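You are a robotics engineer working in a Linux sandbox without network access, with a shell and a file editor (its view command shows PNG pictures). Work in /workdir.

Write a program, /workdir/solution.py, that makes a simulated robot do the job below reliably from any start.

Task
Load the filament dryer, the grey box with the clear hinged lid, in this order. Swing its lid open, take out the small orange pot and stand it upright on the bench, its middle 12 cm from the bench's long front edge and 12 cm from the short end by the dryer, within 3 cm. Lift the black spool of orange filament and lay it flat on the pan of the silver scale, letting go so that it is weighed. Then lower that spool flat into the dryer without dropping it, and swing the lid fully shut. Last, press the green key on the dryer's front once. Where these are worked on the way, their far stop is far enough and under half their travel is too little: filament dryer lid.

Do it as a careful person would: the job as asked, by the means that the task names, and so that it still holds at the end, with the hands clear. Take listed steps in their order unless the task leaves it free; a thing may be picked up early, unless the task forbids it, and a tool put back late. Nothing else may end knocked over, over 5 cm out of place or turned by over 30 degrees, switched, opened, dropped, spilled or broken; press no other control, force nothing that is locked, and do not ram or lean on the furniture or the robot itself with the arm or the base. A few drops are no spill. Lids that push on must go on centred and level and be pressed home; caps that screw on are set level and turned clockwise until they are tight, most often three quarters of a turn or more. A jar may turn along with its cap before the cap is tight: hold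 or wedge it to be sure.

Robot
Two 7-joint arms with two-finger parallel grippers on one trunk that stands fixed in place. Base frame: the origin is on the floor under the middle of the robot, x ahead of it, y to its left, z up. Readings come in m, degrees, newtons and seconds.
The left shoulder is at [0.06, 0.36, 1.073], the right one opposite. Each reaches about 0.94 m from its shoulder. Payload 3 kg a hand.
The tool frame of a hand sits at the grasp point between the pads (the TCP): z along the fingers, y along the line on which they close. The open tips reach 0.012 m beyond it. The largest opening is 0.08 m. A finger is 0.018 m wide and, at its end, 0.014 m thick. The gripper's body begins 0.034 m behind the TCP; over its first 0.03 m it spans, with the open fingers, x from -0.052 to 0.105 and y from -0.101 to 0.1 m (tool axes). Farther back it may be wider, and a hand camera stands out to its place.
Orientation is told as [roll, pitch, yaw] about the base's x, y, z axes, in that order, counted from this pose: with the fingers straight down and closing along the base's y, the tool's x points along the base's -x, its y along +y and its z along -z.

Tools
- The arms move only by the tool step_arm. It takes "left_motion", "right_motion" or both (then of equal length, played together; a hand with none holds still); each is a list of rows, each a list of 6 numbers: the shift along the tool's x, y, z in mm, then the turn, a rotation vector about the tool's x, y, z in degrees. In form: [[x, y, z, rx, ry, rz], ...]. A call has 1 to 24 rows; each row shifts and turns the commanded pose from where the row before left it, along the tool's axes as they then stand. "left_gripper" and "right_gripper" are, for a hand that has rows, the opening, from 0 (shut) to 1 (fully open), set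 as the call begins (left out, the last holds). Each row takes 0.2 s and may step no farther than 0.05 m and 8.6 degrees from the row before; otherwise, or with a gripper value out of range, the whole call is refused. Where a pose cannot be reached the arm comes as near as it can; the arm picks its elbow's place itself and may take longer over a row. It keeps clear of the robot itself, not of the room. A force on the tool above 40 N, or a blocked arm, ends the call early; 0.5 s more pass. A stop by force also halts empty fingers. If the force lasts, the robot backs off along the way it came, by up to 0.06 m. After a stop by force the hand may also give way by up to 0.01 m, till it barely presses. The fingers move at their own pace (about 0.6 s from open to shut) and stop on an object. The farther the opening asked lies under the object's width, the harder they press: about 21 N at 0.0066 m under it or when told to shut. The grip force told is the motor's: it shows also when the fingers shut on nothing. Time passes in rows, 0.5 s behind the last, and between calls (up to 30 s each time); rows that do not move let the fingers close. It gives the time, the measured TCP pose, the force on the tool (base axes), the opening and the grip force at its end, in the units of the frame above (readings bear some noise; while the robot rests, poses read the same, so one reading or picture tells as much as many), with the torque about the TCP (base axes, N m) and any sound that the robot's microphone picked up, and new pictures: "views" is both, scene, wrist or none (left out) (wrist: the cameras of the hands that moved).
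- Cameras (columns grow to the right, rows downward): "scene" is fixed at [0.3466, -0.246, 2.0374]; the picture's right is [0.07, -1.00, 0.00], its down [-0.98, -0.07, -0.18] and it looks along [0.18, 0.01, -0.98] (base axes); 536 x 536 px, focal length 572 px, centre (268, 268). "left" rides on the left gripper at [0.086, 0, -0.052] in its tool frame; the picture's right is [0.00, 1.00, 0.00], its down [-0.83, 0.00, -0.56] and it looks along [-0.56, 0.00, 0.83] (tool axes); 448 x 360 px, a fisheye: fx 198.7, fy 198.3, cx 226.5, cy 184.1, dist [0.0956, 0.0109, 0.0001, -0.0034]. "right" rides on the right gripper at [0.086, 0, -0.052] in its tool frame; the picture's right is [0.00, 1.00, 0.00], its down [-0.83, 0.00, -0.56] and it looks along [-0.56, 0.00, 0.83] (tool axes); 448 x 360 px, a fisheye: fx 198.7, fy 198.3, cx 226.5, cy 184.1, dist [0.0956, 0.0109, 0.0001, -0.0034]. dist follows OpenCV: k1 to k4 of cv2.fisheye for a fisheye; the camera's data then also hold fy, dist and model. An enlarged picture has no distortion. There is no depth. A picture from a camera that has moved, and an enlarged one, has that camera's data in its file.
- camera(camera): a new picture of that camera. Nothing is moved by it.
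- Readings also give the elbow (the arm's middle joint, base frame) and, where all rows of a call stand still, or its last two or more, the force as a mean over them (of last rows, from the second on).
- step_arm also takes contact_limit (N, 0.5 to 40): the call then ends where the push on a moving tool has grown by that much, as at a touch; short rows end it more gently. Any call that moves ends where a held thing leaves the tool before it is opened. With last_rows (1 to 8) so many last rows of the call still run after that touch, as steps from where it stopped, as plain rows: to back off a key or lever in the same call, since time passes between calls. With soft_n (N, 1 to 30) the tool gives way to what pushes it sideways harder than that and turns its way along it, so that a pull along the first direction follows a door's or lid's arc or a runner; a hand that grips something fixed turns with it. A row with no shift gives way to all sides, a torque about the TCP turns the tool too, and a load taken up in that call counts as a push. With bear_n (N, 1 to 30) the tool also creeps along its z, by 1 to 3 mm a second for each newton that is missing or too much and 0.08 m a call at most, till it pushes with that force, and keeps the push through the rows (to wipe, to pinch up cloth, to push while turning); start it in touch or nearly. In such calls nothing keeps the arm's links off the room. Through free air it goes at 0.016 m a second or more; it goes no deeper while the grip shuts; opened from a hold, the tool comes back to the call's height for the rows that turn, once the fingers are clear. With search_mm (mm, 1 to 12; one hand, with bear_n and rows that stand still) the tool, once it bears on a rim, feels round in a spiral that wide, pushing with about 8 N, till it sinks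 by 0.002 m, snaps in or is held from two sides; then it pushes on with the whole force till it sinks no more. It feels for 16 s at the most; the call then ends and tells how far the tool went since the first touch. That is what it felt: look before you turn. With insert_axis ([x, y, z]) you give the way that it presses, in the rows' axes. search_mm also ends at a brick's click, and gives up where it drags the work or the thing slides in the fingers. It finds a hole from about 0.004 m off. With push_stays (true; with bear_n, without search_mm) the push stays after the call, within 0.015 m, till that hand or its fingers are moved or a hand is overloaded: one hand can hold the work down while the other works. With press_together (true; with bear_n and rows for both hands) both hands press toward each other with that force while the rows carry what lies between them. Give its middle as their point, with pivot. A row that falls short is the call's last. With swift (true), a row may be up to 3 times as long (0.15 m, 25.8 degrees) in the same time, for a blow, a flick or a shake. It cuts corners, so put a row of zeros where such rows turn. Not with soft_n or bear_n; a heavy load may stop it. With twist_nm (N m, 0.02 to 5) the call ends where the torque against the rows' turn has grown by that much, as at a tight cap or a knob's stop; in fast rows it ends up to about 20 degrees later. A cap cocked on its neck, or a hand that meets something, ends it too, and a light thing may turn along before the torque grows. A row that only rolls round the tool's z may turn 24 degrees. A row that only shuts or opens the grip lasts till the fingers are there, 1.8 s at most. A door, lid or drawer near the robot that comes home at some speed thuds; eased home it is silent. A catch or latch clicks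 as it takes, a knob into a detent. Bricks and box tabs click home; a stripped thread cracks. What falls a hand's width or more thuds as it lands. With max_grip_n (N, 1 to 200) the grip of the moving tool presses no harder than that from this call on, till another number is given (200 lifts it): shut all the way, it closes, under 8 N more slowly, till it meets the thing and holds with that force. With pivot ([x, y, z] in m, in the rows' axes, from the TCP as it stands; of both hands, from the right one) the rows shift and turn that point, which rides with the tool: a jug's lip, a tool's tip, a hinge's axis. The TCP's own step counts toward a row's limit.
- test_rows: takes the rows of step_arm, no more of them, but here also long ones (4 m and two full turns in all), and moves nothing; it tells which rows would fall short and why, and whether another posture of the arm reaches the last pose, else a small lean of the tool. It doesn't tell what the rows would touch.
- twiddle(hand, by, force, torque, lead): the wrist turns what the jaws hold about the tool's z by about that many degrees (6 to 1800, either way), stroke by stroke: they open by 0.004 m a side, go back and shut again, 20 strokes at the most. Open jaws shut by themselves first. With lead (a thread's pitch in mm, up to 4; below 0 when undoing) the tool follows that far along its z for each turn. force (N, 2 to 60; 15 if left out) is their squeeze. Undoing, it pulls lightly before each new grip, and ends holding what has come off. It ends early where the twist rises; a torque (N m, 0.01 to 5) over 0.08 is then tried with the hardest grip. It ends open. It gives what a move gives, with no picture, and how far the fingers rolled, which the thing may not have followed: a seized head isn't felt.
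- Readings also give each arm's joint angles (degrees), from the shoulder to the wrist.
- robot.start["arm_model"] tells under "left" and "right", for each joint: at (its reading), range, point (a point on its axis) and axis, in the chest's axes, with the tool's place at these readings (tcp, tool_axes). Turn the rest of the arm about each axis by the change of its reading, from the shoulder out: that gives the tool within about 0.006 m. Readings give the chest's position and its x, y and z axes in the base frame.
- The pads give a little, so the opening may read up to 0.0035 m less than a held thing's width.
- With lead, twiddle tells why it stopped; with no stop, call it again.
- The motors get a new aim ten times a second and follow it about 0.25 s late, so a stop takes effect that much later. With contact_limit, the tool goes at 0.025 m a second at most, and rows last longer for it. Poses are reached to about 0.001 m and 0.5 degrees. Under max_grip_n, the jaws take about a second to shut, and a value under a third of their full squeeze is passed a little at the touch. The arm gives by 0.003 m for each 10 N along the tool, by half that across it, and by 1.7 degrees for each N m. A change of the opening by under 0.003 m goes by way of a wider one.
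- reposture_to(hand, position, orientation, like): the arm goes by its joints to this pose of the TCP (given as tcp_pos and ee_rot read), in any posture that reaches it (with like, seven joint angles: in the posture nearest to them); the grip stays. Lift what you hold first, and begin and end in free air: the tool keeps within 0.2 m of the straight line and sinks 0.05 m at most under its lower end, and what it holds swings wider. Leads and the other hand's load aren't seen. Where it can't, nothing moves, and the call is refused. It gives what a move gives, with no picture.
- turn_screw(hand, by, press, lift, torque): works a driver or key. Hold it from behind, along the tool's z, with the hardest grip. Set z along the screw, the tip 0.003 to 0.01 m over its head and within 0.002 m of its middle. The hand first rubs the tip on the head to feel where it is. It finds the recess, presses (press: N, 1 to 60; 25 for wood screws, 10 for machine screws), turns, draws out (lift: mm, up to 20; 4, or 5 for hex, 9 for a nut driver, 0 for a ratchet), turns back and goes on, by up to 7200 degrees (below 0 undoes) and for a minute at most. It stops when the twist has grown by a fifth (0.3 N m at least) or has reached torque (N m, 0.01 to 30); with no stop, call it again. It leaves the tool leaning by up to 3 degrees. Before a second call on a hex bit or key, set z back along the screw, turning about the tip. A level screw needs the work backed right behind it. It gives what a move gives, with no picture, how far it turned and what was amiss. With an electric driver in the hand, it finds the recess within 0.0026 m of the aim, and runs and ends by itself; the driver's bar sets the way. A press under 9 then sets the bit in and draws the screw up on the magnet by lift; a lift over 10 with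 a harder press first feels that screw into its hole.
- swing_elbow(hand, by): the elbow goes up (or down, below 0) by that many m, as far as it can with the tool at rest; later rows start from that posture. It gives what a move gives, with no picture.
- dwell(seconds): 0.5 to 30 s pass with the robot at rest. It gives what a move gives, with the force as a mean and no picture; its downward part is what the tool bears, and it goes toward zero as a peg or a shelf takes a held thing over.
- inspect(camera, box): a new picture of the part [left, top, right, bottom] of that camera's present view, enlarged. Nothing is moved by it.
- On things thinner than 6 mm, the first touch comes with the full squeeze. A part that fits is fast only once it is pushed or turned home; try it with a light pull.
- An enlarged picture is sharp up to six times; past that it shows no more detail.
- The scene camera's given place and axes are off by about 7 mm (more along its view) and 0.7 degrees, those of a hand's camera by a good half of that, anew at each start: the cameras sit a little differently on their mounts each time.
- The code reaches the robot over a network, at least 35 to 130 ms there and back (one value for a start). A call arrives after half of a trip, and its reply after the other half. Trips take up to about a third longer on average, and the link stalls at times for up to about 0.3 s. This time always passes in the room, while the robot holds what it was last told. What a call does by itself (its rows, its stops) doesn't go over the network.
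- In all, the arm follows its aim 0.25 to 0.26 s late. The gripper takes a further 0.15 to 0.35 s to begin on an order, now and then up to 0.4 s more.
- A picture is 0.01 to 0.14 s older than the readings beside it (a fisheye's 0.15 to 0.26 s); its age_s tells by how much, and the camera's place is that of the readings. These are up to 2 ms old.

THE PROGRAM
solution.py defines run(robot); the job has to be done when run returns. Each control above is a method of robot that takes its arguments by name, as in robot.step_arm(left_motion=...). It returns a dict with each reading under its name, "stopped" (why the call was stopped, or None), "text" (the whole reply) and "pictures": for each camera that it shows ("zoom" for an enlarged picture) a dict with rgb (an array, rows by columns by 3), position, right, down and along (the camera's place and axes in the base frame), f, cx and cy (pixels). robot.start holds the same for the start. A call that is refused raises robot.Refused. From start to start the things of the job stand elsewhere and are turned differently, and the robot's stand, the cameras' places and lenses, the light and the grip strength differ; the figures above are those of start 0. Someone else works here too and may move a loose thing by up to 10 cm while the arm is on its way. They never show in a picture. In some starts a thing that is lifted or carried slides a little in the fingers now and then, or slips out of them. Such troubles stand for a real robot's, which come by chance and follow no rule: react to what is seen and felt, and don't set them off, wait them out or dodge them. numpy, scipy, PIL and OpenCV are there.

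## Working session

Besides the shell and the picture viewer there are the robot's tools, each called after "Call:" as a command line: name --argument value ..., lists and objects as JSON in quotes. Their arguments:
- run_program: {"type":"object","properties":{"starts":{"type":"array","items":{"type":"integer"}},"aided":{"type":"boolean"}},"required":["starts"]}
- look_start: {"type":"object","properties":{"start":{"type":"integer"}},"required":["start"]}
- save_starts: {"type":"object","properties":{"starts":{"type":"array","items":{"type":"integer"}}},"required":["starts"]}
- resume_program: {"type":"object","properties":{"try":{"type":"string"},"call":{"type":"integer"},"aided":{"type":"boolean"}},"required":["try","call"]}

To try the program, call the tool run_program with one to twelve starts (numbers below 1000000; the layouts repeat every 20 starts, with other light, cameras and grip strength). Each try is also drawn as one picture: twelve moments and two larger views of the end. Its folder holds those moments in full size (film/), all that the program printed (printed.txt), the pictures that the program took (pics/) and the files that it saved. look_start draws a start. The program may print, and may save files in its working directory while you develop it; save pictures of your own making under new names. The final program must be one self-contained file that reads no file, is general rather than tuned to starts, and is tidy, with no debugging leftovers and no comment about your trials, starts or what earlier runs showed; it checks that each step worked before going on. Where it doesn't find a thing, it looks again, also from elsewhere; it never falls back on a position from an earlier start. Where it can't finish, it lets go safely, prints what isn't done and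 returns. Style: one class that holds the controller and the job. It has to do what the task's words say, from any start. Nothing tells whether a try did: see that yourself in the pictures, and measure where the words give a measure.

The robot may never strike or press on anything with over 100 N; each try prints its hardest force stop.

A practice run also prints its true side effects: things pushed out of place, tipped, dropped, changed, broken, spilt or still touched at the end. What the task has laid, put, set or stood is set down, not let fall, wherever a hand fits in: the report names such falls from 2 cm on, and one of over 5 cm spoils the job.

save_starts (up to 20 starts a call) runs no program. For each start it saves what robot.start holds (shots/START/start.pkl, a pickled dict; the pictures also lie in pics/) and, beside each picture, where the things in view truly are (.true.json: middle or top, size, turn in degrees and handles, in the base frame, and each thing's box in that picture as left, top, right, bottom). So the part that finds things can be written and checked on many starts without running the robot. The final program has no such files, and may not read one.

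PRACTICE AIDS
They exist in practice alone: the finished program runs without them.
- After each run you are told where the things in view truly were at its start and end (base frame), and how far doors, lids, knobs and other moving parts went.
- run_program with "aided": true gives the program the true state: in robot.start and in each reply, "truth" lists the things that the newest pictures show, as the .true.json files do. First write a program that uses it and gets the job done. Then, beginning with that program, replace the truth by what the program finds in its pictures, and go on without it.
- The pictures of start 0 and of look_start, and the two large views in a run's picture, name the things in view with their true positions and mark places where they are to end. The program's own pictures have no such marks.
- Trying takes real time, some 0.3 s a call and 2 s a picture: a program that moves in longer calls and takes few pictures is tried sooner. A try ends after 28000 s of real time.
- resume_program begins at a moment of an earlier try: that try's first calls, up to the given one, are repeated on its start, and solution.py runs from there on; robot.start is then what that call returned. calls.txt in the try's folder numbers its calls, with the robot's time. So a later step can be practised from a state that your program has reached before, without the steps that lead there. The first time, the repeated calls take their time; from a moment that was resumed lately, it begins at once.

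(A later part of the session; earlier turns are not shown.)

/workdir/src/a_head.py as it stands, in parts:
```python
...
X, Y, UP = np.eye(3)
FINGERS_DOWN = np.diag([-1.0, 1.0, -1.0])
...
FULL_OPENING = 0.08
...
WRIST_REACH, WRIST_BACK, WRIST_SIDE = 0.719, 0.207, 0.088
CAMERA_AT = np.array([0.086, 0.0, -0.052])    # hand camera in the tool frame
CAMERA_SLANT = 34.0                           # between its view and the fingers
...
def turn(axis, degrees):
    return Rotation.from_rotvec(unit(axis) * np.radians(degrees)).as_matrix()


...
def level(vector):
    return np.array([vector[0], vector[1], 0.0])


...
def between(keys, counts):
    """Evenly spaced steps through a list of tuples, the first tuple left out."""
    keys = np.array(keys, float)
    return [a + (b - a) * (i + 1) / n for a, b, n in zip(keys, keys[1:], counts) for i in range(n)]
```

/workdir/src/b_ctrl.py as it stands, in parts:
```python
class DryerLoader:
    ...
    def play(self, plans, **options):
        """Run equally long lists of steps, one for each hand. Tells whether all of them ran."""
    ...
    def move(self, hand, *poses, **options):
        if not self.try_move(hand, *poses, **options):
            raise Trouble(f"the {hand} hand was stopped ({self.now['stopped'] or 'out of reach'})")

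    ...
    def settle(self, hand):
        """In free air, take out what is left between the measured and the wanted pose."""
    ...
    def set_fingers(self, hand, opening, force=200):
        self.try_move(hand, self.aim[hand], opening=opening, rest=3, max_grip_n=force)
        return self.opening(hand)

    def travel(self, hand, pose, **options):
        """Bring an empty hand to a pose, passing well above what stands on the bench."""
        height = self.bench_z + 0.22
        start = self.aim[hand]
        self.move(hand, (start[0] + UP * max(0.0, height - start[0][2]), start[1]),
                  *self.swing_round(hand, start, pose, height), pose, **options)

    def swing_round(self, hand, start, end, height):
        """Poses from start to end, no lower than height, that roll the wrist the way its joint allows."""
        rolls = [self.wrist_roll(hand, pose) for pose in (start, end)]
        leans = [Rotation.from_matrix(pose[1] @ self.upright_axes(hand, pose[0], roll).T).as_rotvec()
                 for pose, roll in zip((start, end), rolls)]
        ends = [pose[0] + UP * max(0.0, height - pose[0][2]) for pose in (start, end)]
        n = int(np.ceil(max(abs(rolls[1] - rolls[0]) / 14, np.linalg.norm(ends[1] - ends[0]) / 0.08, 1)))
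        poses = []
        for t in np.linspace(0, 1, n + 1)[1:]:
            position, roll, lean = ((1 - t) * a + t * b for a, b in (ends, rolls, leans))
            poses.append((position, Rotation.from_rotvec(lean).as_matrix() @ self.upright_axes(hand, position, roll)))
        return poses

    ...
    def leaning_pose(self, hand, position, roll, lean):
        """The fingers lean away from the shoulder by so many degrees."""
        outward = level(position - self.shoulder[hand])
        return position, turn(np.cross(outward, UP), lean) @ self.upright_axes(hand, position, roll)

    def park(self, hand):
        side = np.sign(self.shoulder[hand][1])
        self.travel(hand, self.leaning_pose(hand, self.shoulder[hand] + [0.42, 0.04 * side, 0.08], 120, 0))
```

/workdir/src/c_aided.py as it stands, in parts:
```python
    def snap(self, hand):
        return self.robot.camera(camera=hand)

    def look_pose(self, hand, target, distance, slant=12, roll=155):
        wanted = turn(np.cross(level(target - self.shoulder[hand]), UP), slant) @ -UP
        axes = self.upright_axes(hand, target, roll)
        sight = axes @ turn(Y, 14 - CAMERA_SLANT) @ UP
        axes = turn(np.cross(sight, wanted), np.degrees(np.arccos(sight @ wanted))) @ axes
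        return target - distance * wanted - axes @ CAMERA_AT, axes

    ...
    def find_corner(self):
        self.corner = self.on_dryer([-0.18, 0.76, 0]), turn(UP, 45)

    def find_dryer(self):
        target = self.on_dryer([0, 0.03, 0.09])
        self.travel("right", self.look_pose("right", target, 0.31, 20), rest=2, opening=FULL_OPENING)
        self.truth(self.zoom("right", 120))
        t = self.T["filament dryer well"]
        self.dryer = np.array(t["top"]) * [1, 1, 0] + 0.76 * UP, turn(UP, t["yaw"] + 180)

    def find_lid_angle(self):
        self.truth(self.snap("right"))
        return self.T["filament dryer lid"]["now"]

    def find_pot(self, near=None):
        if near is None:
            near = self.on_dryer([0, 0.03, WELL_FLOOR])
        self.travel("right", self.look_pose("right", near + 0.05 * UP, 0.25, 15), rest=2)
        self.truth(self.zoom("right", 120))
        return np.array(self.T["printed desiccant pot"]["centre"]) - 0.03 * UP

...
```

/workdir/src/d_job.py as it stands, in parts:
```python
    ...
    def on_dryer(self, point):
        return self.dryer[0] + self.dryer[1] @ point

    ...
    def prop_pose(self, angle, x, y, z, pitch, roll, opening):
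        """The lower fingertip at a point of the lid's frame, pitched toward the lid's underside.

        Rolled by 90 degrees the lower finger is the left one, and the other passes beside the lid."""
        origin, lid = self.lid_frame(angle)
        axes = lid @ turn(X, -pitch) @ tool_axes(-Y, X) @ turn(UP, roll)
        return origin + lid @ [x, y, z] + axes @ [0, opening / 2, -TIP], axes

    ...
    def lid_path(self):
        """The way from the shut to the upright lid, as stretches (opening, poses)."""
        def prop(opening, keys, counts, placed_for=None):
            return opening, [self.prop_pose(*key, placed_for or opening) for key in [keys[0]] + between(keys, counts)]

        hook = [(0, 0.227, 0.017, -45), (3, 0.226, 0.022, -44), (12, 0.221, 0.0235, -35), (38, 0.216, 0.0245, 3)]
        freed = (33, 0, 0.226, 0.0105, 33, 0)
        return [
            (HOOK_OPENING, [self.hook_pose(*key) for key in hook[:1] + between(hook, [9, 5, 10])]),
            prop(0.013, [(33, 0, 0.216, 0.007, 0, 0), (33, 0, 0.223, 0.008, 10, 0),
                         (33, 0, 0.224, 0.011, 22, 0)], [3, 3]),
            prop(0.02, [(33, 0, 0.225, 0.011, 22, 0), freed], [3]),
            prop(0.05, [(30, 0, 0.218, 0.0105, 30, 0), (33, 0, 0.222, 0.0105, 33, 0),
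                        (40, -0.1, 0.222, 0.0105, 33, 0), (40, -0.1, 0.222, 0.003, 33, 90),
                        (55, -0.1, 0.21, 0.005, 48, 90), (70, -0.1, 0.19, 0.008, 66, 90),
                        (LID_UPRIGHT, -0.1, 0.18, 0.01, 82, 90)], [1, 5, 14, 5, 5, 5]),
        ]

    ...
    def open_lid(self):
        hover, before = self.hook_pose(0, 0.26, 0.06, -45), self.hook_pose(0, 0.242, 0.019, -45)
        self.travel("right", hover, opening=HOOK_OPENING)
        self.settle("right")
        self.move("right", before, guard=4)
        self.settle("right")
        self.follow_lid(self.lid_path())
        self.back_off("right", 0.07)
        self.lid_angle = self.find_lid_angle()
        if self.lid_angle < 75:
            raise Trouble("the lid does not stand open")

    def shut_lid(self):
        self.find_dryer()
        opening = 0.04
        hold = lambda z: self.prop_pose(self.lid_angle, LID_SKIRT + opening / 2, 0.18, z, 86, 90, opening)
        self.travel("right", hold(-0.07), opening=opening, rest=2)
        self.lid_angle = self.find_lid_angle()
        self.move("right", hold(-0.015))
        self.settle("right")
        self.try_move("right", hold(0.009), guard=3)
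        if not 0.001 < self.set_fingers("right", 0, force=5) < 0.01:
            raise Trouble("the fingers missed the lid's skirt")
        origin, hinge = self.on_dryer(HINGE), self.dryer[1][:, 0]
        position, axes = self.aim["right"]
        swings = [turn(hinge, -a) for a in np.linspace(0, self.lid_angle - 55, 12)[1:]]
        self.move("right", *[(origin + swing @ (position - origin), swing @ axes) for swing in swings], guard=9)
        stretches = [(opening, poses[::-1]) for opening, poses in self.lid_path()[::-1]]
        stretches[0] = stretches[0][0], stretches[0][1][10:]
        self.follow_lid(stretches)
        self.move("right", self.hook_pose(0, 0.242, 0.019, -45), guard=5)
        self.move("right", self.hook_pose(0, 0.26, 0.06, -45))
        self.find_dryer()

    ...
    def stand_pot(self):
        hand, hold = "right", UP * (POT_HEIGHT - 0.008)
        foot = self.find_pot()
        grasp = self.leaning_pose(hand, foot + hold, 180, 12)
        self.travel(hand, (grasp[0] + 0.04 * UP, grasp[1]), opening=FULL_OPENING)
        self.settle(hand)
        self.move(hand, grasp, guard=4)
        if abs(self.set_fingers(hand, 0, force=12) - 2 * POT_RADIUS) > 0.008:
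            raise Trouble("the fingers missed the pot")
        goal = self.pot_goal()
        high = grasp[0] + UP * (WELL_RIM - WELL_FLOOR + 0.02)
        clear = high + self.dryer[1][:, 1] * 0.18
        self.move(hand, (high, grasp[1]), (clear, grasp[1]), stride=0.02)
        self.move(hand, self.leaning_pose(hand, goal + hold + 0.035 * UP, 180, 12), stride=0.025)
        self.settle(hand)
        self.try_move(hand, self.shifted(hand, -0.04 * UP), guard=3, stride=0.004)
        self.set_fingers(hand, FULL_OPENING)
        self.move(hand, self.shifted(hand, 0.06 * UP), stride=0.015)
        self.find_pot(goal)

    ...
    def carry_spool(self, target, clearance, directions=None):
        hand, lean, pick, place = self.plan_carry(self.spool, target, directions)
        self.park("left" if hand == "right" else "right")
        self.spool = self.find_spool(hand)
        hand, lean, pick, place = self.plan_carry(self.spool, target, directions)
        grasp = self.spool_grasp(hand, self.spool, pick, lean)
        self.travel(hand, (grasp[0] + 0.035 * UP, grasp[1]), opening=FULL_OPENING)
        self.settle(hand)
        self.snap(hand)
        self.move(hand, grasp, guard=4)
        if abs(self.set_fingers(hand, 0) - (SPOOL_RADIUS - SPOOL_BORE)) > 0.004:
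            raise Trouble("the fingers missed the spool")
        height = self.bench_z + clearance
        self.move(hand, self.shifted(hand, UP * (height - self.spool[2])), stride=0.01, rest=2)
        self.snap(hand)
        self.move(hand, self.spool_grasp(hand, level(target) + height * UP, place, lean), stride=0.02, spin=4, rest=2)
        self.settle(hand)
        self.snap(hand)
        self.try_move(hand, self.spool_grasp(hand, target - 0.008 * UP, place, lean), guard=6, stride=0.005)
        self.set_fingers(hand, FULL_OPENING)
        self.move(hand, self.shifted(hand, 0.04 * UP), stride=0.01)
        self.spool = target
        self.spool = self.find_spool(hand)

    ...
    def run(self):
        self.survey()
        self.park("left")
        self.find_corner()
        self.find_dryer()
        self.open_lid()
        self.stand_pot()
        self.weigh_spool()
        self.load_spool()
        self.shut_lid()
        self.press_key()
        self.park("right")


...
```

View /workdir/dev/s.png

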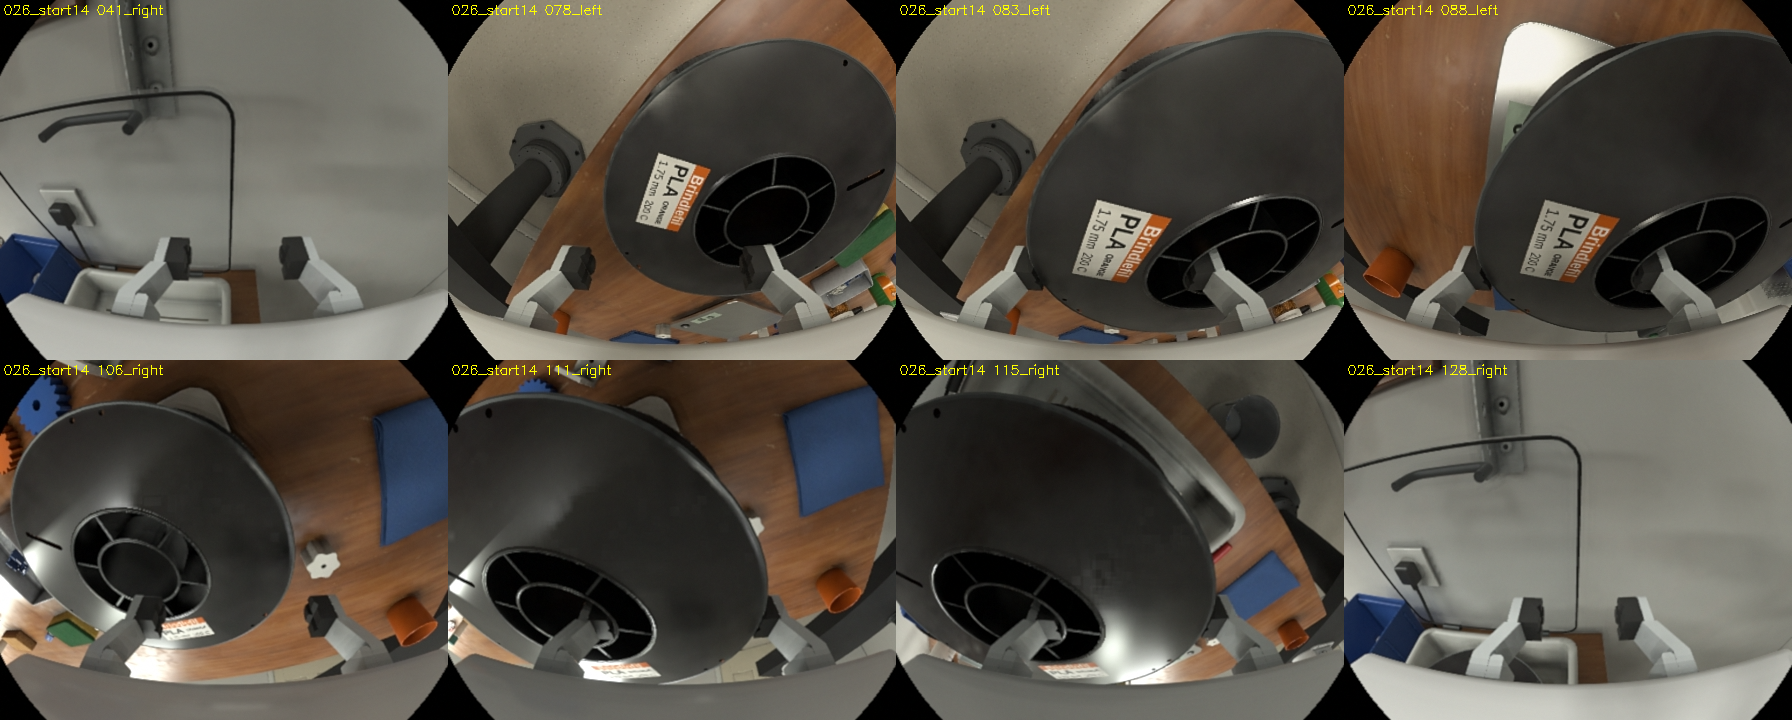

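```bash
cd /workdir/src; python3 - <<'E'
import re
b=open('b_ctrl.py').read()
old=b[b.index("    def travel(self"):b.index("    def swing_round")]
new='''    def glide(self, hand, pose, **options):
        """Bring an empty hand to a pose, passing well above what stands on the bench."""
        height = self.bench_z + 0.22
        start = self.aim[hand]
        self.move(hand, (start[0] + UP * max(0.0, height - start[0][2]), start[1]),
                  *self.swing_round(hand, start, pose, height), pose, **options)

    def travel(self, hand, pose, **options):
        """Glide to a pose; if the shoulder winds up on the way, unwind it and come again."""
        self.glide(hand, pose, **options)
        if self.wound_up(hand):
            self.park(hand)
            self.glide(hand, pose, **options)

    def wound_up(self, hand):
        return abs(self.now[hand + "_joint angles"][2]) > 80

    def reposture(self, hand, pose, like):
        orientation = Rotation.from_matrix(pose[1] @ FINGERS_DOWN).as_euler("xyz", degrees=True)
        self.now = self.robot.reposture_to(hand=hand, position=pose[0].tolist(),
                                           orientation=orientation.tolist(), like=list(like))
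        self.aim[hand] = self.pose(hand)

'''
b=b.replace(old,new)
old=b[b.index("    def park(self"):]
new='''    def park(self, hand):
        side = np.sign(self.shoulder[hand][1])
        pose = self.leaning_pose(hand, self.shoulder[hand] + [0.42, 0.04 * side, 0.08], 120, 0)
        self.glide(hand, pose)
        if abs(self.now[hand + "_joint angles"][2]) > 30:
            self.reposture(hand, pose, ELBOW_UP)
'''
b=b.replace(old,new)
open('b_ctrl.py','w').write(b)
a=open('a_head.py').read()
a=a.replace("CAMERA_AT =","ELBOW_UP = [0, -25, 0, 131, 0, 73, -120]      # a relaxed posture\nCAMERA_AT =")
open('a_head.py','w').write(a)
c=open('c_aided.py').read()
c=c.replace('''    def look_pose(self, hand, target, distance, slant=12, roll=155):
''','''    def look_pose(self, hand, target, distance, roll=155):
        slant = np.interp(np.linalg.norm(level(target - self.shoulder[hand])), [0.45, 0.85], [-18, 18])
        slant += np.interp(roll, [60, 155], [18, 0])
''')
c=c.replace('''    def find_dryer(self):
        target = self.on_dryer([0, 0.03, 0.09])
        self.travel("right", self.look_pose("right", target, 0.31, 20), rest=2, opening=FULL_OPENING)''','''    def find_dryer(self, roll=155):
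        target = self.on_dryer([0, 0.03, 0.09])
        self.travel("right", self.look_pose("right", target, 0.31, roll), rest=2, opening=FULL_OPENING)''')
c=c.replace("0.25, 15)","0.25)")
open('c_aided.py','w').write(c)
d=open('d_job.py').read()
d=d.replace('''(30, 0, 0.218, 0.0105, 30, 0), (33, 0, 0.222, 0.0105, 33, 0),
                        (40, -0.1, 0.222, 0.0105, 33, 0), (40, -0.1, 0.222, 0.003, 33, 90),''','''(30, 0, 0.218, 0.0105, 30, 0), (34, -0.015, 0.236, 0.0105, 33, 0),
                        (40, -0.1, 0.236, 0.0105, 33, 0), (40, -0.1, 0.222, 0.003, 33, 90),''').replace("[1, 5, 14, 5, 5, 5]","[2, 4, 14, 5, 5, 5]").replace("stretches[0][1][10:]","stretches[0][1][10:]")
d=d.replace('''        self.settle("right")
        self.move("right", before, guard=4)''','''        self.settle("right")
        self.snap("right")
        self.move("right", before, guard=4)''')
d=d.replace('''        self.lid_angle = self.find_lid_angle()
        if self.lid_angle < 75''','''        self.lid_posture = self.now["right_joint angles"]
        self.lid_angle = self.find_lid_angle()
        if self.lid_angle < 75''')
d=d.replace('''        self.travel("right", hold(-0.07), opening=opening, rest=2)
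''','''        self.reposture("right", hold(-0.22), self.lid_posture)
        self.move("right", hold(-0.07), opening=opening, rest=2)
''')
d=d.replace('''        self.settle(hand)
        self.move(hand, grasp, guard=4)
        if abs(self.set_fingers(hand, 0, force=12)''','''        self.settle(hand)
        self.snap(hand)
        self.move(hand, grasp, guard=4)
        if abs(self.set_fingers(hand, 0, force=12)''')
d=d.replace('''        self.move(hand, self.leaning_pose(hand, goal + hold + 0.035 * UP, 180, 12), stride=0.025)
        self.settle(hand)''','''        self.snap(hand)
        axes = turn(UP, -80) @ self.leaning_pose(hand, goal, 180, 12)[1]
        self.move(hand, (goal + hold + 0.035 * UP, axes), stride=0.025)
        self.settle(hand)
        self.snap(hand)''')
d=d.replace('''        self.find_corner()
        self.find_dryer()''','''        self.find_corner()
        self.find_dryer(70)
        self.find_dryer()''')
open('d_job.py','w').write(d)
E
cat > /workdir/dev/build.sh <<'E'
cd /workdir/src; cat a_head.py b_ctrl.py c_aided.py d_job.py z_log.py > ../solution.py; python3 -m py_compile ../solution.py
E
bash /workdir/dev/build.sh; grep -n "stretches\[0\]" d_job.py
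```

```text
76:        stretches[0] = stretches[0][0], stretches[0][1][10:]
```

Call:
run_program --starts '[9,0,14]' --aided true

```text
start 9: the program crashed; ended at 56 s after 30 calls; force stops 0; side effects: dryer lid is still touched; picture: runs/027_start9/film.png
truly, at the start (base frame, m): filament dryer lid middle [0.901, -0.505, 0.879], turned to -0.0 degrees (shut 0.0, open 100.0); printed desiccant pot middle [0.877, -0.481, 0.824], turned -135.0 degrees; bench front strip top [1.004, 0.481, 0.76], turned -135.0 degrees; part-used orange filament spool middle [0.705, 0.214, 0.792], turned -162.0 degrees; kitchen scale pan top [0.819, -0.112, 0.778], turned -135.0 degrees; filament dryer well top [0.905, -0.509, 0.794], turned -135.0 degrees; filament dryer key middle [0.752, -0.457, 0.823], slid to -0.0 (shut 0.0, open 0.003)
truly, at the end (base frame, m): filament dryer lid middle [0.923, -0.527, 0.953], turned to 35.0 degrees (shut 0.0, open 100.0); printed desiccant pot middle [0.903, -0.575, 0.824], turned -141.0 degrees; bench front strip top [1.004, 0.481, 0.76], turned -135.0 degrees; part-used orange filament spool middle [0.705, 0.214, 0.792], turned -162.0 degrees; kitchen scale pan top [0.819, -0.112, 0.778], turned -135.0 degrees; filament dryer well top [0.905, -0.509, 0.794], turned -135.0 degrees; filament dryer key middle [0.752, -0.457, 0.823], slid to -0.0 (shut 0.0, open 0.003); filament dryer middle [0.891, -0.495, 0.812], turned -135.0 degrees; marker pen cap middle [0.703, -0.4, 0.769], turned 51.0 degrees; marker pen middle [0.737, -0.358, 0.769], turned 51.0 degrees; printed bracket middle [0.845, -0.293, 0.78], turned -84.0 degrees; filament dryer plug middle [1.151, -0.529, 0.93], turned -135.0 degrees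; filament dryer cord middle [1.077, -0.551, 0.791]; printed bracket middle [0.909, -0.244, 0.78], turned -101.0 degrees; parts bin middle [1.11, -0.36, 0.822], turned -135.0 degrees; printed gear middle [0.962, -0.184, 0.768], turned -118.0 degrees
truly, parts that move: filament dryer lid turns from 0 (shut) to 100 (open) degrees: -0 at the start, -0 to 38.1 on the way, 35 at the end; filament dryer key slides from 0 (shut) to 3 (open) mm: -0 at the start, -0 to -0 on the way, -0 at the end; kitchen scale tare button slides from 0 (shut) to 2 (open) mm: -0 at the start, -0 to -0 on the way, -0 at the end
Traceback (most recent call last):
  File "solution.py", line 534, in run
    DryerLoader(_Spy(robot)).run()
    ~~~~~~~~~~~~~~~~~~~~~~~~~~~~^^
  File "solution.py", line 499, in run
    self.open_lid()
    ~~~~~~~~~~~~~^^
  File "solution.py", line 354, in open_lid
    self.follow_lid(self.lid_path())
    ~~~~~~~~~~~~~~~^^^^^^^^^^^^^^^^^
  File "solution.py", line 345, in follow_lid
    self.move("right", *poses, guard=9)
    ~~~~~~~~~^^^^^^^^^^^^^^^^^^^^^^^^^^
  File "solution.py", line 153, in move
    raise Trouble(f"the {hand} hand was stopped ({self.now['stopped'] or 'out of reach'})")
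<run_path>.Trouble: the right hand was stopped (stopped in row 5 (right hand): the force on the tool changed by as much as was asked; the commanded pose now lies on the row's line, as far along as the tool got)

start 0: the program crashed; ended at 54 s after 29 calls; force stops 0; side effects: dryer lid is still touched; picture: runs/027_start0/film.png
truly, at the start (base frame, m): filament dryer lid middle [0.866, -0.47, 0.879], turned to -0.0 degrees (shut 0.0, open 100.0); printed desiccant pot middle [0.842, -0.445, 0.824], turned -135.0 degrees; bench front strip top [0.969, 0.516, 0.76], turned -135.0 degrees; part-used orange filament spool middle [0.543, 0.109, 0.792], turned 171.0 degrees; kitchen scale pan top [0.783, -0.076, 0.778], turned -135.0 degrees; filament dryer well top [0.87, -0.474, 0.794], turned -135.0 degrees; filament dryer key middle [0.716, -0.422, 0.823], slid to -0.0 (shut 0.0, open 0.003)
truly, at the end (base frame, m): filament dryer lid middle [0.89, -0.494, 0.957], turned to 37.0 degrees (shut 0.0, open 100.0); printed desiccant pot middle [0.841, -0.445, 0.824], turned -135.0 degrees; bench front strip top [0.969, 0.516, 0.76], turned -135.0 degrees; part-used orange filament spool middle [0.543, 0.109, 0.792], turned 171.0 degrees; kitchen scale pan top [0.783, -0.076, 0.778], turned -135.0 degrees; filament dryer well top [0.87, -0.473, 0.794], turned -135.0 degrees; filament dryer key middle [0.716, -0.422, 0.823], slid to -0.0 (shut 0.0, open 0.003); filament dryer middle [0.856, -0.459, 0.812], turned -135.0 degrees; marker pen cap middle [0.667, -0.365, 0.769], turned 51.0 degrees; marker pen middle [0.702, -0.322, 0.769], turned 51.0 degrees; filament dryer plug middle [1.116, -0.493, 0.93], turned -135.0 degrees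; printed bracket middle [0.81, -0.258, 0.78], turned -84.0 degrees; filament dryer cord middle [1.042, -0.515, 0.791]; printed bracket middle [0.873, -0.208, 0.78], turned -101.0 degrees; parts bin middle [1.075, -0.325, 0.822], turned -135.0 degrees; cleaning cloth middle [0.552, -0.247, 0.763], its own corners [[0.545, -0.14, 0.761], [0.54, -0.144, 0.763], [0.543, -0.146, 0.764], [0.548, -0.147, 0.766]], 27% lying open
truly, parts that move: filament dryer lid turns from 0 (shut) to 100 (open) degrees: -0 at the start, -0 to 38 on the way, 37 at the end; filament dryer key slides from 0 (shut) to 3 (open) mm: -0 at the start, -0 to -0 on the way, -0 at the end; kitchen scale tare button slides from 0 (shut) to 2 (open) mm: -0 at the start, -0 to -0 on the way, -0 at the end
Traceback (most recent call last):
  File "solution.py", line 534, in run
    DryerLoader(_Spy(robot)).run()
    ~~~~~~~~~~~~~~~~~~~~~~~~~~~~^^
  File "solution.py", line 499, in run
    self.open_lid()
    ~~~~~~~~~~~~~^^
  File "solution.py", line 354, in open_lid
    self.follow_lid(self.lid_path())
    ~~~~~~~~~~~~~~~^^^^^^^^^^^^^^^^^
  File "solution.py", line 345, in follow_lid
    self.move("right", *poses, guard=9)
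    ~~~~~~~~~^^^^^^^^^^^^^^^^^^^^^^^^^^
  File "solution.py", line 153, in move
    raise Trouble(f"the {hand} hand was stopped ({self.now['stopped'] or 'out of reach'})")
<run_path>.Trouble: the right hand was stopped (stopped in row 6 (right hand): the force on the tool changed by as much as was asked; the commanded pose now lies on the row's line, as far along as the tool got)

start 14: the program crashed; ended at 58 s after 33 calls; force stops 0; side effects: dryer lid is still touched; picture: runs/027_start14/film.png
truly, at the start (base frame, m): filament dryer lid middle [0.901, -0.434, 0.879], turned to -0.0 degrees (shut 0.0, open 100.0); printed desiccant pot middle [0.877, -0.41, 0.824], turned -135.0 degrees; bench front strip top [1.004, 0.552, 0.76], turned -135.0 degrees; part-used orange filament spool middle [0.758, 0.337, 0.792], turned -112.0 degrees; kitchen scale pan top [0.819, -0.041, 0.778], turned -135.0 degrees; filament dryer well top [0.905, -0.438, 0.794], turned -135.0 degrees
truly, at the end (base frame, m): filament dryer lid middle [0.922, -0.454, 0.951], turned to 33.8 degrees (shut 0.0, open 100.0); printed desiccant pot middle [0.877, -0.409, 0.824], turned -135.0 degrees; bench front strip top [1.004, 0.552, 0.76], turned -135.0 degrees; part-used orange filament spool middle [0.758, 0.337, 0.792], turned -112.0 degrees; kitchen scale pan top [0.819, -0.041, 0.778], turned -135.0 degrees; filament dryer well top [0.905, -0.437, 0.794], turned -135.0 degrees; filament dryer key middle [0.751, -0.387, 0.823], slid to -0.0 (shut 0.0, open 0.003); filament dryer middle [0.891, -0.423, 0.812], turned -135.0 degrees; marker pen middle [0.737, -0.287, 0.769], turned 51.0 degrees; marker pen cap middle [0.703, -0.329, 0.769],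 turned 51.0 degrees; printed bracket middle [0.845, -0.223, 0.78], turned -84.0 degrees; filament dryer plug middle [1.151, -0.458, 0.93], turned -135.0 degrees; filament dryer cord middle [1.078, -0.479, 0.791]; printed bracket middle [0.909, -0.173, 0.78], turned -101.0 degrees; parts bin middle [1.11, -0.29, 0.822], turned -135.0 degrees; printed gear middle [0.962, -0.113, 0.768], turned -118.0 degrees
truly, parts that move: filament dryer lid turns from 0 (shut) to 100 (open) degrees: -0 at the start, -0 to 37.8 on the way, 33.8 at the end; filament dryer key slides from 0 (shut) to 3 (open) mm: -0 at the start, -0 to -0 on the way, -0 at the end; kitchen scale tare button slides from 0 (shut) to 2 (open) mm: -0 at the start, -0 to -0 on the way, -0 at the end
Traceback (most recent call last):
  File "solution.py", line 534, in run
    DryerLoader(_Spy(robot)).run()
    ~~~~~~~~~~~~~~~~~~~~~~~~~~~~^^
  File "solution.py", line 499, in run
    self.open_lid()
    ~~~~~~~~~~~~~^^
  File "solution.py", line 354, in open_lid
    self.follow_lid(self.lid_path())
    ~~~~~~~~~~~~~~~^^^^^^^^^^^^^^^^^
  File "solution.py", line 345, in follow_lid
    self.move("right", *poses, guard=9)
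    ~~~~~~~~~^^^^^^^^^^^^^^^^^^^^^^^^^^
  File "solution.py", line 153, in move
    raise Trouble(f"the {hand} hand was stopped ({self.now['stopped'] or 'out of reach'})")
<run_path>.Trouble: the right hand was stopped (stopped in row 4 (right hand): the force on the tool changed by as much as was asked; the commanded pose now lies on the row's line, as far along as the tool got)
```

```bash
cd /workdir; for s in 9 0 14; do tail -n 7 runs/027_start$s/log.txt | cut -c1-200; echo; done; ls runs/027_start0/film; cat dev/geo.py | head -80
```

```text
24 open_lid>follow_lid step_arm r t=44.2 p=[0.8686, -0.4718, 0.9994] F=[0.4, 0.5, -2.0] T=[0.0, 0.03, 0.02] w=0.0596/0.0 q=[3, 40, -12, 83, -66, 29, -176] 
25 open_lid>follow_lid>set_fingers step_arm r t=46.0 p=[0.8683, -0.4714, 0.9997] F=[-1.0, 0.9, -0.4] T=[-0.03, -0.03, 0.0] w=0.0128/0.2 q=[3, 40, -12, 83, -66, 29, -176] 
26 open_lid>follow_lid step_arm r t=48.0 p=[0.8611, -0.4631, 1.0054] F=[-0.7, 0.5, -0.6] T=[-0.01, 0.05, -0.02] w=0.0129/0.6 q=[20, 43, -30, 87, -99, 35, -135] 
27 open_lid>follow_lid>set_fingers step_arm r t=49.8 p=[0.8609, -0.463, 1.0052] F=[-1.5, 1.0, -0.6] T=[0.03, 0.02, 0.02] w=0.0202/0.4 q=[20, 43, -30, 87, -99, 35, -136] 
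28 open_lid>follow_lid step_arm r t=51.3 p=[0.8577, -0.4599, 1.0062] F=[-1.3, 0.3, -1.7] T=[0.01, 0.02, -0.01] w=0.0202/0.6 q=[25, 45, -33, 89, -108, 44, -124] 
29 open_lid>follow_lid>set_fingers step_arm r t=53.1 p=[0.858, -0.4594, 1.0063] F=[1.4, 0.6, 0.0] T=[-0.01, -0.01, 0.04] w=0.0502/0.7 q=[25, 45, -33, 89, -108, 44, -124] 
30 open_lid>follow_lid step_arm r t=56.0 p=[0.8356, -0.4802, 1.0351] F=[0.3, -2.6, -0.7] T=[-0.06, -0.02, 0.0] w=0.0503/0.9 q=[26, 39, -35, 95, -111, 41, -124] ["stopped in row 5 (right hand): the for

23 open_lid>follow_lid step_arm r t=41.2 p=[0.8317, -0.4352, 1.0002] F=[-0.1, 1.0, -0.8] T=[-0.04, 0.02, 0.01] w=0.0599/0.1 q=[15, 34, -22, 94, -66, 26, -170] 
24 open_lid>follow_lid>set_fingers step_arm r t=43.0 p=[0.8313, -0.4349, 1.0005] F=[-0.4, 0.5, -0.1] T=[-0.02, 0.01, -0.06] w=0.0133/0.7 q=[15, 34, -22, 94, -66, 26, -170] 
25 open_lid>follow_lid step_arm r t=44.9 p=[0.8249, -0.4285, 1.006] F=[1.0, 0.8, -1.3] T=[0.02, 0.03, 0.02] w=0.0133/0.5 q=[30, 38, -35, 97, -100, 37, -132] 
26 open_lid>follow_lid>set_fingers step_arm r t=46.7 p=[0.8246, -0.4278, 1.0057] F=[-0.8, 1.8, -0.2] T=[0.02, 0.05, 0.0] w=0.0201/0.8 q=[30, 38, -35, 97, -99, 37, -132] 
27 open_lid>follow_lid step_arm r t=48.0 p=[0.8221, -0.4247, 1.0077] F=[-1.0, 0.9, -1.4] T=[0.05, 0.0, 0.02] w=0.0201/0.8 q=[34, 41, -38, 98, -107, 46, -121] 
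28 open_lid>follow_lid>set_fingers step_arm r t=49.8 p=[0.822, -0.4257, 1.0077] F=[-0.8, 0.3, -1.3] T=[0.05, 0.04, -0.04] w=0.0507/0.5 q=[34, 41, -38, 98, -107, 46, -121] 
29 open_lid>follow_lid step_arm r t=53.8 p=[0.7835, -0.4702, 1.042] F=[0.2, -1.1, -0.6] T=[-0.01, -0.01, 0.01] w=0.0505/1.3 q=[35, 31, -41, 107, -113, 41, -121] ["stopped in row 6 (right hand): the fo

27 open_lid>follow_lid step_arm r t=46.6 p=[0.8666, -0.3979, 1.0004] F=[-1.4, -1.0, -1.5] T=[0.05, 0.02, 0.0] w=0.06/0.0 q=[12, 40, -15, 84, -63, 33, -173] 
28 open_lid>follow_lid>set_fingers step_arm r t=48.8 p=[0.8664, -0.3974, 1.0007] F=[-1.2, 1.1, -0.6] T=[-0.02, -0.02, -0.02] w=0.0135/0.6 q=[12, 40, -15, 84, -63, 33, -173] 
29 open_lid>follow_lid step_arm r t=50.8 p=[0.8585, -0.3912, 1.0065] F=[-0.8, 0.2, -0.9] T=[0.02, 0.01, 0.0] w=0.0135/0.4 q=[29, 43, -32, 88, -92, 39, -138] 
30 open_lid>follow_lid>set_fingers step_arm r t=52.4 p=[0.8583, -0.3909, 1.0063] F=[-0.4, 0.9, -0.5] T=[0.05, 0.0, 0.01] w=0.0206/0.9 q=[29, 43, -32, 88, -92, 39, -138] 
31 open_lid>follow_lid step_arm r t=53.9 p=[0.8568, -0.3888, 1.0079] F=[0.0, 0.8, -1.4] T=[0.02, 0.01, 0.03] w=0.0207/1.0 q=[33, 47, -35, 89, -100, 47, -128] 
32 open_lid>follow_lid>set_fingers step_arm r t=55.6 p=[0.8567, -0.3884, 1.0078] F=[-0.4, 1.6, -1.1] T=[0.06, 0.04, -0.02] w=0.0497/0.5 q=[33, 47, -35, 89, -100, 47, -128] 
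33 open_lid>follow_lid step_arm r t=58.0 p=[0.8412, -0.398, 1.031] F=[2.1, -1.4, -2.3] T=[-0.06, -0.1, 0.04] w=0.05/1.6 q=[34, 42, -37, 94, -102, 46, -128] ["stopped in row 4 (right hand): the force o

00_0s.png
01_6s.png
02_10s.png
03_10s.png
04_18s.png
05_25s.png
06_30s.png
07_40s.png
08_47s.png
09_47s.png
10_54s.png
11_54s.png
import sys; sys.path.insert(0,'/workdir/dev')
from lib import *
U=unit([1,1,0]); V=unit([-1,1,0])
SH={'right':np.array([0.06,-0.36,1.073]),'left':np.array([0.06,0.36,1.073])}
def slack(p,z,h='right'):
    d=p-0.207*z-SH[h]; a=d@z; r=np.linalg.norm(d-a*z)
    return 0.7194-np.hypot(a,r-0.088)
def box(x,y,z,st=0.006):
    g=[np.linspace(a,b,max(2,int((b-a)/st)+2)) for a,b in (x,y,z)]
    P=np.stack(np.meshgrid(*g,indexing='ij'),-1)
    m=np.zeros(P.shape[:3],bool); m[[0,-1]]=1; m[:,[0,-1]]=1; m[:,:,[0,-1]]=1
    return P[m]
def fingers(w):
    a=np.vstack([box((-.009,.009),(w/2,w/2+.014),(-.006,.012),0.003),box((-.01,.01),(w/2+.006,w/2+.02),(-.016,-.006),0.004),box((-.0105,.0105),(w/2+.01,w/2+.027),(-.034,-.016),0.004)])
    return np.vstack([a,a*[1,-1,1]])
BODY=np.vstack([box((-.022,.022),(-.1,.1),(-.045,-.034)),box((-.032,.032),(-.102,.102),(-.1,-.045)),box((.075,.118),(-.016,.016),(-.085,-.042)),box((-.052,-.03),(-.02,.02),(-.08,-.045)),box((-.045,.045),(-.045,.045),(-.2,-.1),0.015)])
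def sdbox(P,lo,hi):
    lo=np.array(lo);hi=np.array(hi); q=np.abs(P-(lo+hi)/2)-(hi-lo)/2
    return np.linalg.norm(np.maximum(q,0),axis=-1)+np.minimum(q.max(-1),0)
class Dryer:
    def __init__(s,W): s.W=np.array([W[0],W[1],0]); s.P=s.W-0.128*V+0.866*Z
    def D(s,u,v,z): return s.W+u*U+v*V+z*Z
    def axes(s,a):
        a=np.radians(a); return V*np.cos(a)+Z*np.sin(a),-V*np.sin(a)+Z*np.cos(a)
    def L(s,a,u,t,n): S,N=s.axes(a); return s.P+u*U+t*S+n*N
    def lid_d(s,P,a):
        S,N=s.axes(a); Q=(P-s.P)@np.column_stack([U,S,N]); return sdbox(Q,(-.125,0,0),(.125,.253,.014))
    def body_d(s,P):
        Q=(P-s.W)@np.column_stack([U,V,Z]); return np.minimum(sdbox(Q,(-.125,-.125,.76),(.125,.125,.865)),sdbox(Q,(-.095,.125,.76),(.095,.165,.826)))
def fork(dr,a,u,s,n,phi,g,w):
    """pose with the lower fingertip's inner edge at lid point (u,s,n); phi = angle into the underside, g = turn from -S to +U"""
    S,N=dr.axes(a); f,g=np.radians([phi,g])
    z=(-S*np.cos(g)+U*np.sin(g))*np.cos(f)+N*np.sin(f)
    R=frame(z,-N)
    return dr.L(a,u,s,n)-0.012*z-w/2*R[:,1],R
def hookpose(dr,a,u,s,n,beta,w):
    """pose with the upper fingertip's inner edge at lid point"""
    p,R=fork(dr,a,u,s,n,-beta,0,w); return p+w*R[:,1],R
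def lerp_keys(keys,n):
    keys=np.array(keys,float); out=[]
    for k0,k1,m in zip(keys[:-1],keys[1:],n):
        out+=[k0+(k1-k0)*t for t in np.linspace(0,1,m+1)[1:]]
    return out
def lidpose(dr,a,u,s,n,phi,rho,w):
    """lower/left fingertip's inner edge at lid point; camera left (rho 0) or up (rho 90)"""
    S,N=dr.axes(a); f=np.radians(phi)
    z=-S*np.cos(f)+N*np.sin(f)
    R=frame(z,np.cross(z,U))@Rz(rho)
    return dr.L(a,u,s,n)-0.012*z+w/2*R[:,1],R
def hook2(dr,a,u,s,n,beta,w):
    p,R=lidpose(dr,a,u,s,n,-beta,0,w); return p-w*R[:,1],R
```

View /workdir/runs/027_start0/film.png

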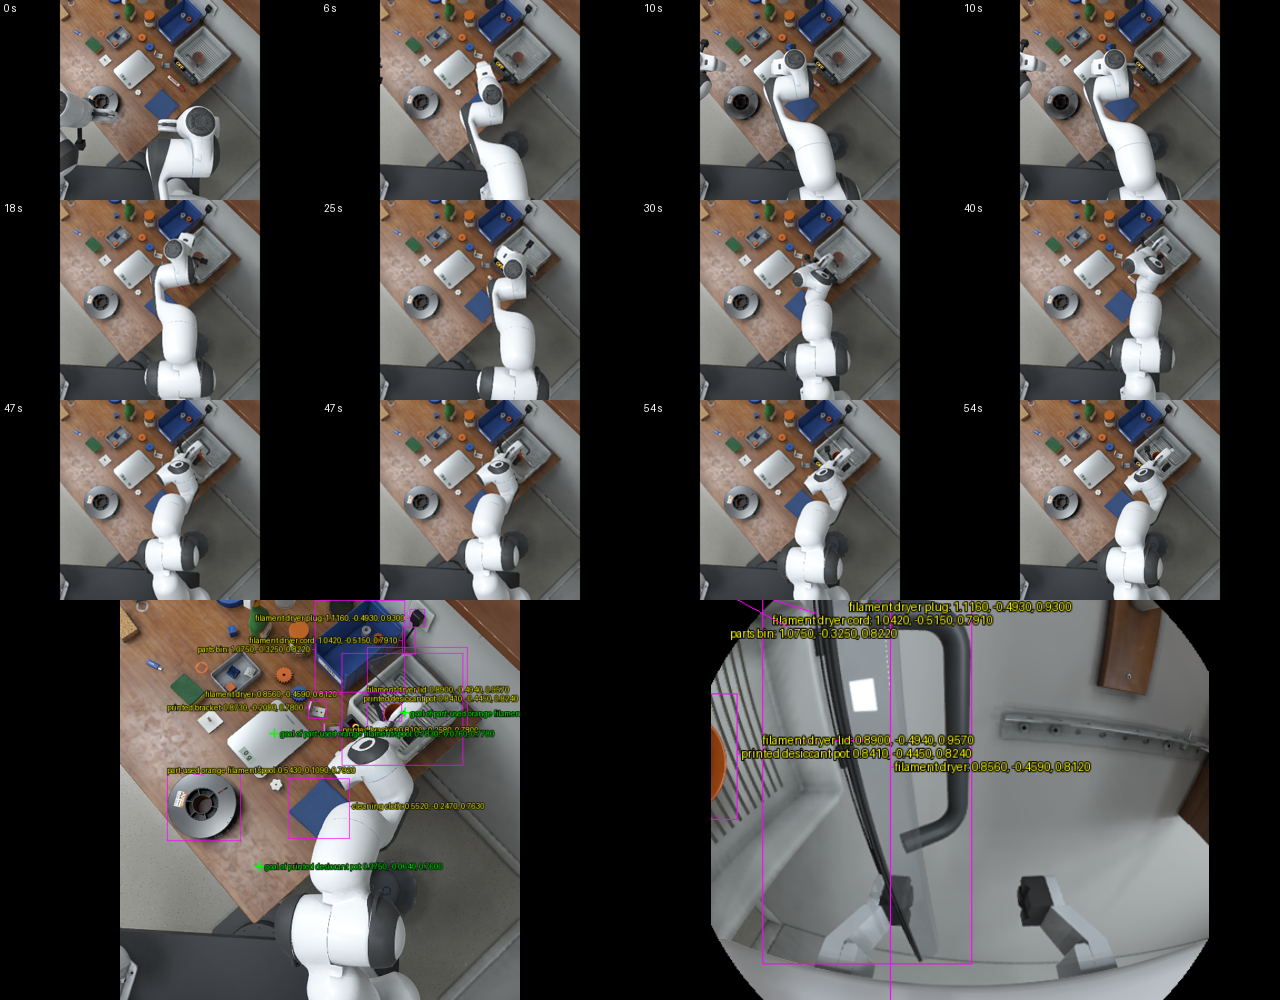

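```bash
cd /workdir; grep -n "" runs/027_start0/calls.txt | tail -n 4 | cut -c1-150; cat > dev/e30.py <<'E'

import re
def run(robot):
    s=DryerLoader(robot); s.bench_z=0.76
    s.dryer=np.array([0.870,-0.4735,0.76]),turn(UP,45)
    def feel(poses,guard=9):
        steps=s.steps(s.aim['right'],poses,0.04,7); log=[]
        for _ in range(10):
            if s.play({'right':steps},contact_limit=guard): return log
            k=int(re.search(r'row (\d+)',s.now['text']).group(1))
            p=s.dryer[1].T@(s.pose('right')[0]-s.dryer[0])
            log.append((round(p[0],3),round(float(np.linalg.norm(s.now['right_ft_force'])),1)))
            steps=steps[k-1:]
        return log
    for y,pitch,op in [(0.222,33,.05),(0.236,33,.05),(0.236,45,.05),(0.210,33,.06),(0.229,38,.05)]:
        s.set_fingers('right',op)
        a,b=(33,0,y,0.0105,pitch,0),(40,-0.1,y,0.0105,pitch,0)
        print('go',y,pitch,feel([s.prop_pose(*a,op)]))
        for i in range(3):
            print('  out',feel([s.prop_pose(*k,op) for k in between([a,b],[5])]),'back',feel([s.prop_pose(*k,op) for k in between([b,a],[5])]),[round(v) for v in s.now['right_joint angles']])
E
cat src/a_head.py src/b_ctrl.py src/c_aided.py src/d_job.py dev/e30.py > solution.py
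```

```text
26:26 46.7 s step_arm
27:27 48.0 s step_arm
28:28 49.8 s step_arm
29:29 53.8 s step_arm
```

Call:
resume_program --try "027_start0" --call 28

```text
start 0: the program ran to its end; ended at 227 s after 60 calls; force stops 0; side effects: dryer lid is still touched; picture: runs/028_start0/film.png
truly, at the start (base frame, m): filament dryer lid middle [0.866, -0.47, 0.879], turned to -0.0 degrees (shut 0.0, open 100.0); printed desiccant pot middle [0.842, -0.445, 0.824], turned -135.0 degrees; bench front strip top [0.969, 0.516, 0.76], turned -135.0 degrees; part-used orange filament spool middle [0.543, 0.109, 0.792], turned 171.0 degrees; kitchen scale pan top [0.783, -0.076, 0.778], turned -135.0 degrees; filament dryer well top [0.87, -0.474, 0.794], turned -135.0 degrees; filament dryer key middle [0.716, -0.422, 0.823], slid to -0.0 (shut 0.0, open 0.003)
truly, at the end (base frame, m): filament dryer lid middle [0.883, -0.49, 0.951], turned to 33.8 degrees (shut 0.0, open 100.0); printed desiccant pot middle [0.839, -0.444, 0.824], turned -136.0 degrees; bench front strip top [0.969, 0.516, 0.76], turned -135.0 degrees; part-used orange filament spool middle [0.543, 0.109, 0.792], turned 171.0 degrees; kitchen scale pan top [0.783, -0.076, 0.778], turned -135.0 degrees; filament dryer well top [0.866, -0.473, 0.794], turned -136.0 degrees; filament dryer key middle [0.714, -0.419, 0.823], slid to -0.0 (shut 0.0, open 0.003); filament dryer middle [0.853, -0.458, 0.812], turned -136.0 degrees; marker pen middle [0.702, -0.322, 0.769], turned 51.0 degrees; marker pen cap middle [0.667, -0.365, 0.769], turned 51.0 degrees; printed bracket middle [0.81, -0.258, 0.78], turned -84.0 degrees; filament dryer plug middle [1.116, -0.493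, 0.93], turned -135.0 degrees; filament dryer cord middle [1.039, -0.517, 0.791]; printed bracket middle [0.873, -0.208, 0.78], turned -101.0 degrees; parts bin middle [1.075, -0.325, 0.822], turned -135.0 degrees; printed gear middle [0.926, -0.148, 0.768], turned -118.0 degrees
truly, parts that move: filament dryer lid turns from 0 (shut) to 100 (open) degrees: -0 at the start, -0 to 41.1 on the way, 33.8 at the end; filament dryer key slides from 0 (shut) to 3 (open) mm: -0 at the start, -0 to -0 on the way, -0 at the end; kitchen scale tare button slides from 0 (shut) to 2 (open) mm: -0 at the start, -0 to -0 on the way, -0 at the end
go 0.222 33 []
  out [] back [] [35, 41, -39, 98, -107, 46, -123]
  out [] back [] [35, 41, -39, 98, -107, 46, -123]
  out [] back [(np.float64(-0.058), 1.5)] [35, 40, -38, 98, -107, 46, -123]
go 0.236 33 []
  out [(np.float64(-0.004), 2.5), (np.float64(-0.006), 2.4), (np.float64(-0.008), 3.0), (np.float64(-0.011), 3.3), (np.float64(-0.022), 1.6), (np.float64(-0.03), 3.0), (np.float64(-0.058), 0.8), (np.float64(-0.067), 3.3), (np.float64(-0.076), 2.8), (np.float64(-0.083), 2.9)] back [] [36, 38, -38, 100, -107, 47, -123]
  out [(np.float64(-0.004), 2.3), (np.float64(-0.013), 2.8), (np.float64(-0.077), 1.8), (np.float64(-0.082), 2.4), (np.float64(-0.088), 2.4), (np.float64(-0.096), 1.9)] back [(np.float64(-0.08), 1.1), (np.float64(-0.02), 2.3)] [35, 38, -38, 100, -107, 47, -124]
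  out [(np.float64(-0.018), 0.5), (np.float64(-0.023), 1.9)] back [] [35, 38, -37, 100, -107, 47, -124]
go 0.236 45 []
  out [] back [] [38, 42, -39, 101, -112, 59, -116]
  out [] back [] [38, 42, -39, 101, -112, 59, -116]
  out [] back [] [38, 42, -39, 101, -113, 59, -115]
go 0.21 33 []
  out [] back [] [32, 40, -36, 96, -108, 46, -124]
  out [] back [] [33, 41, -37, 96, -107, 45, -123]
  out [] back [] [33, 41, -37, 96, -107, 46, -123]
go 0.229 38 []
  out [] back [] [36, 40, -38, 100, -110, 51, -120]
  out [] back [] [36, 40, -38, 99, -110, 52, -120]
  out [] back [] [37, 41, -39, 99, -109, 51, -120]
```

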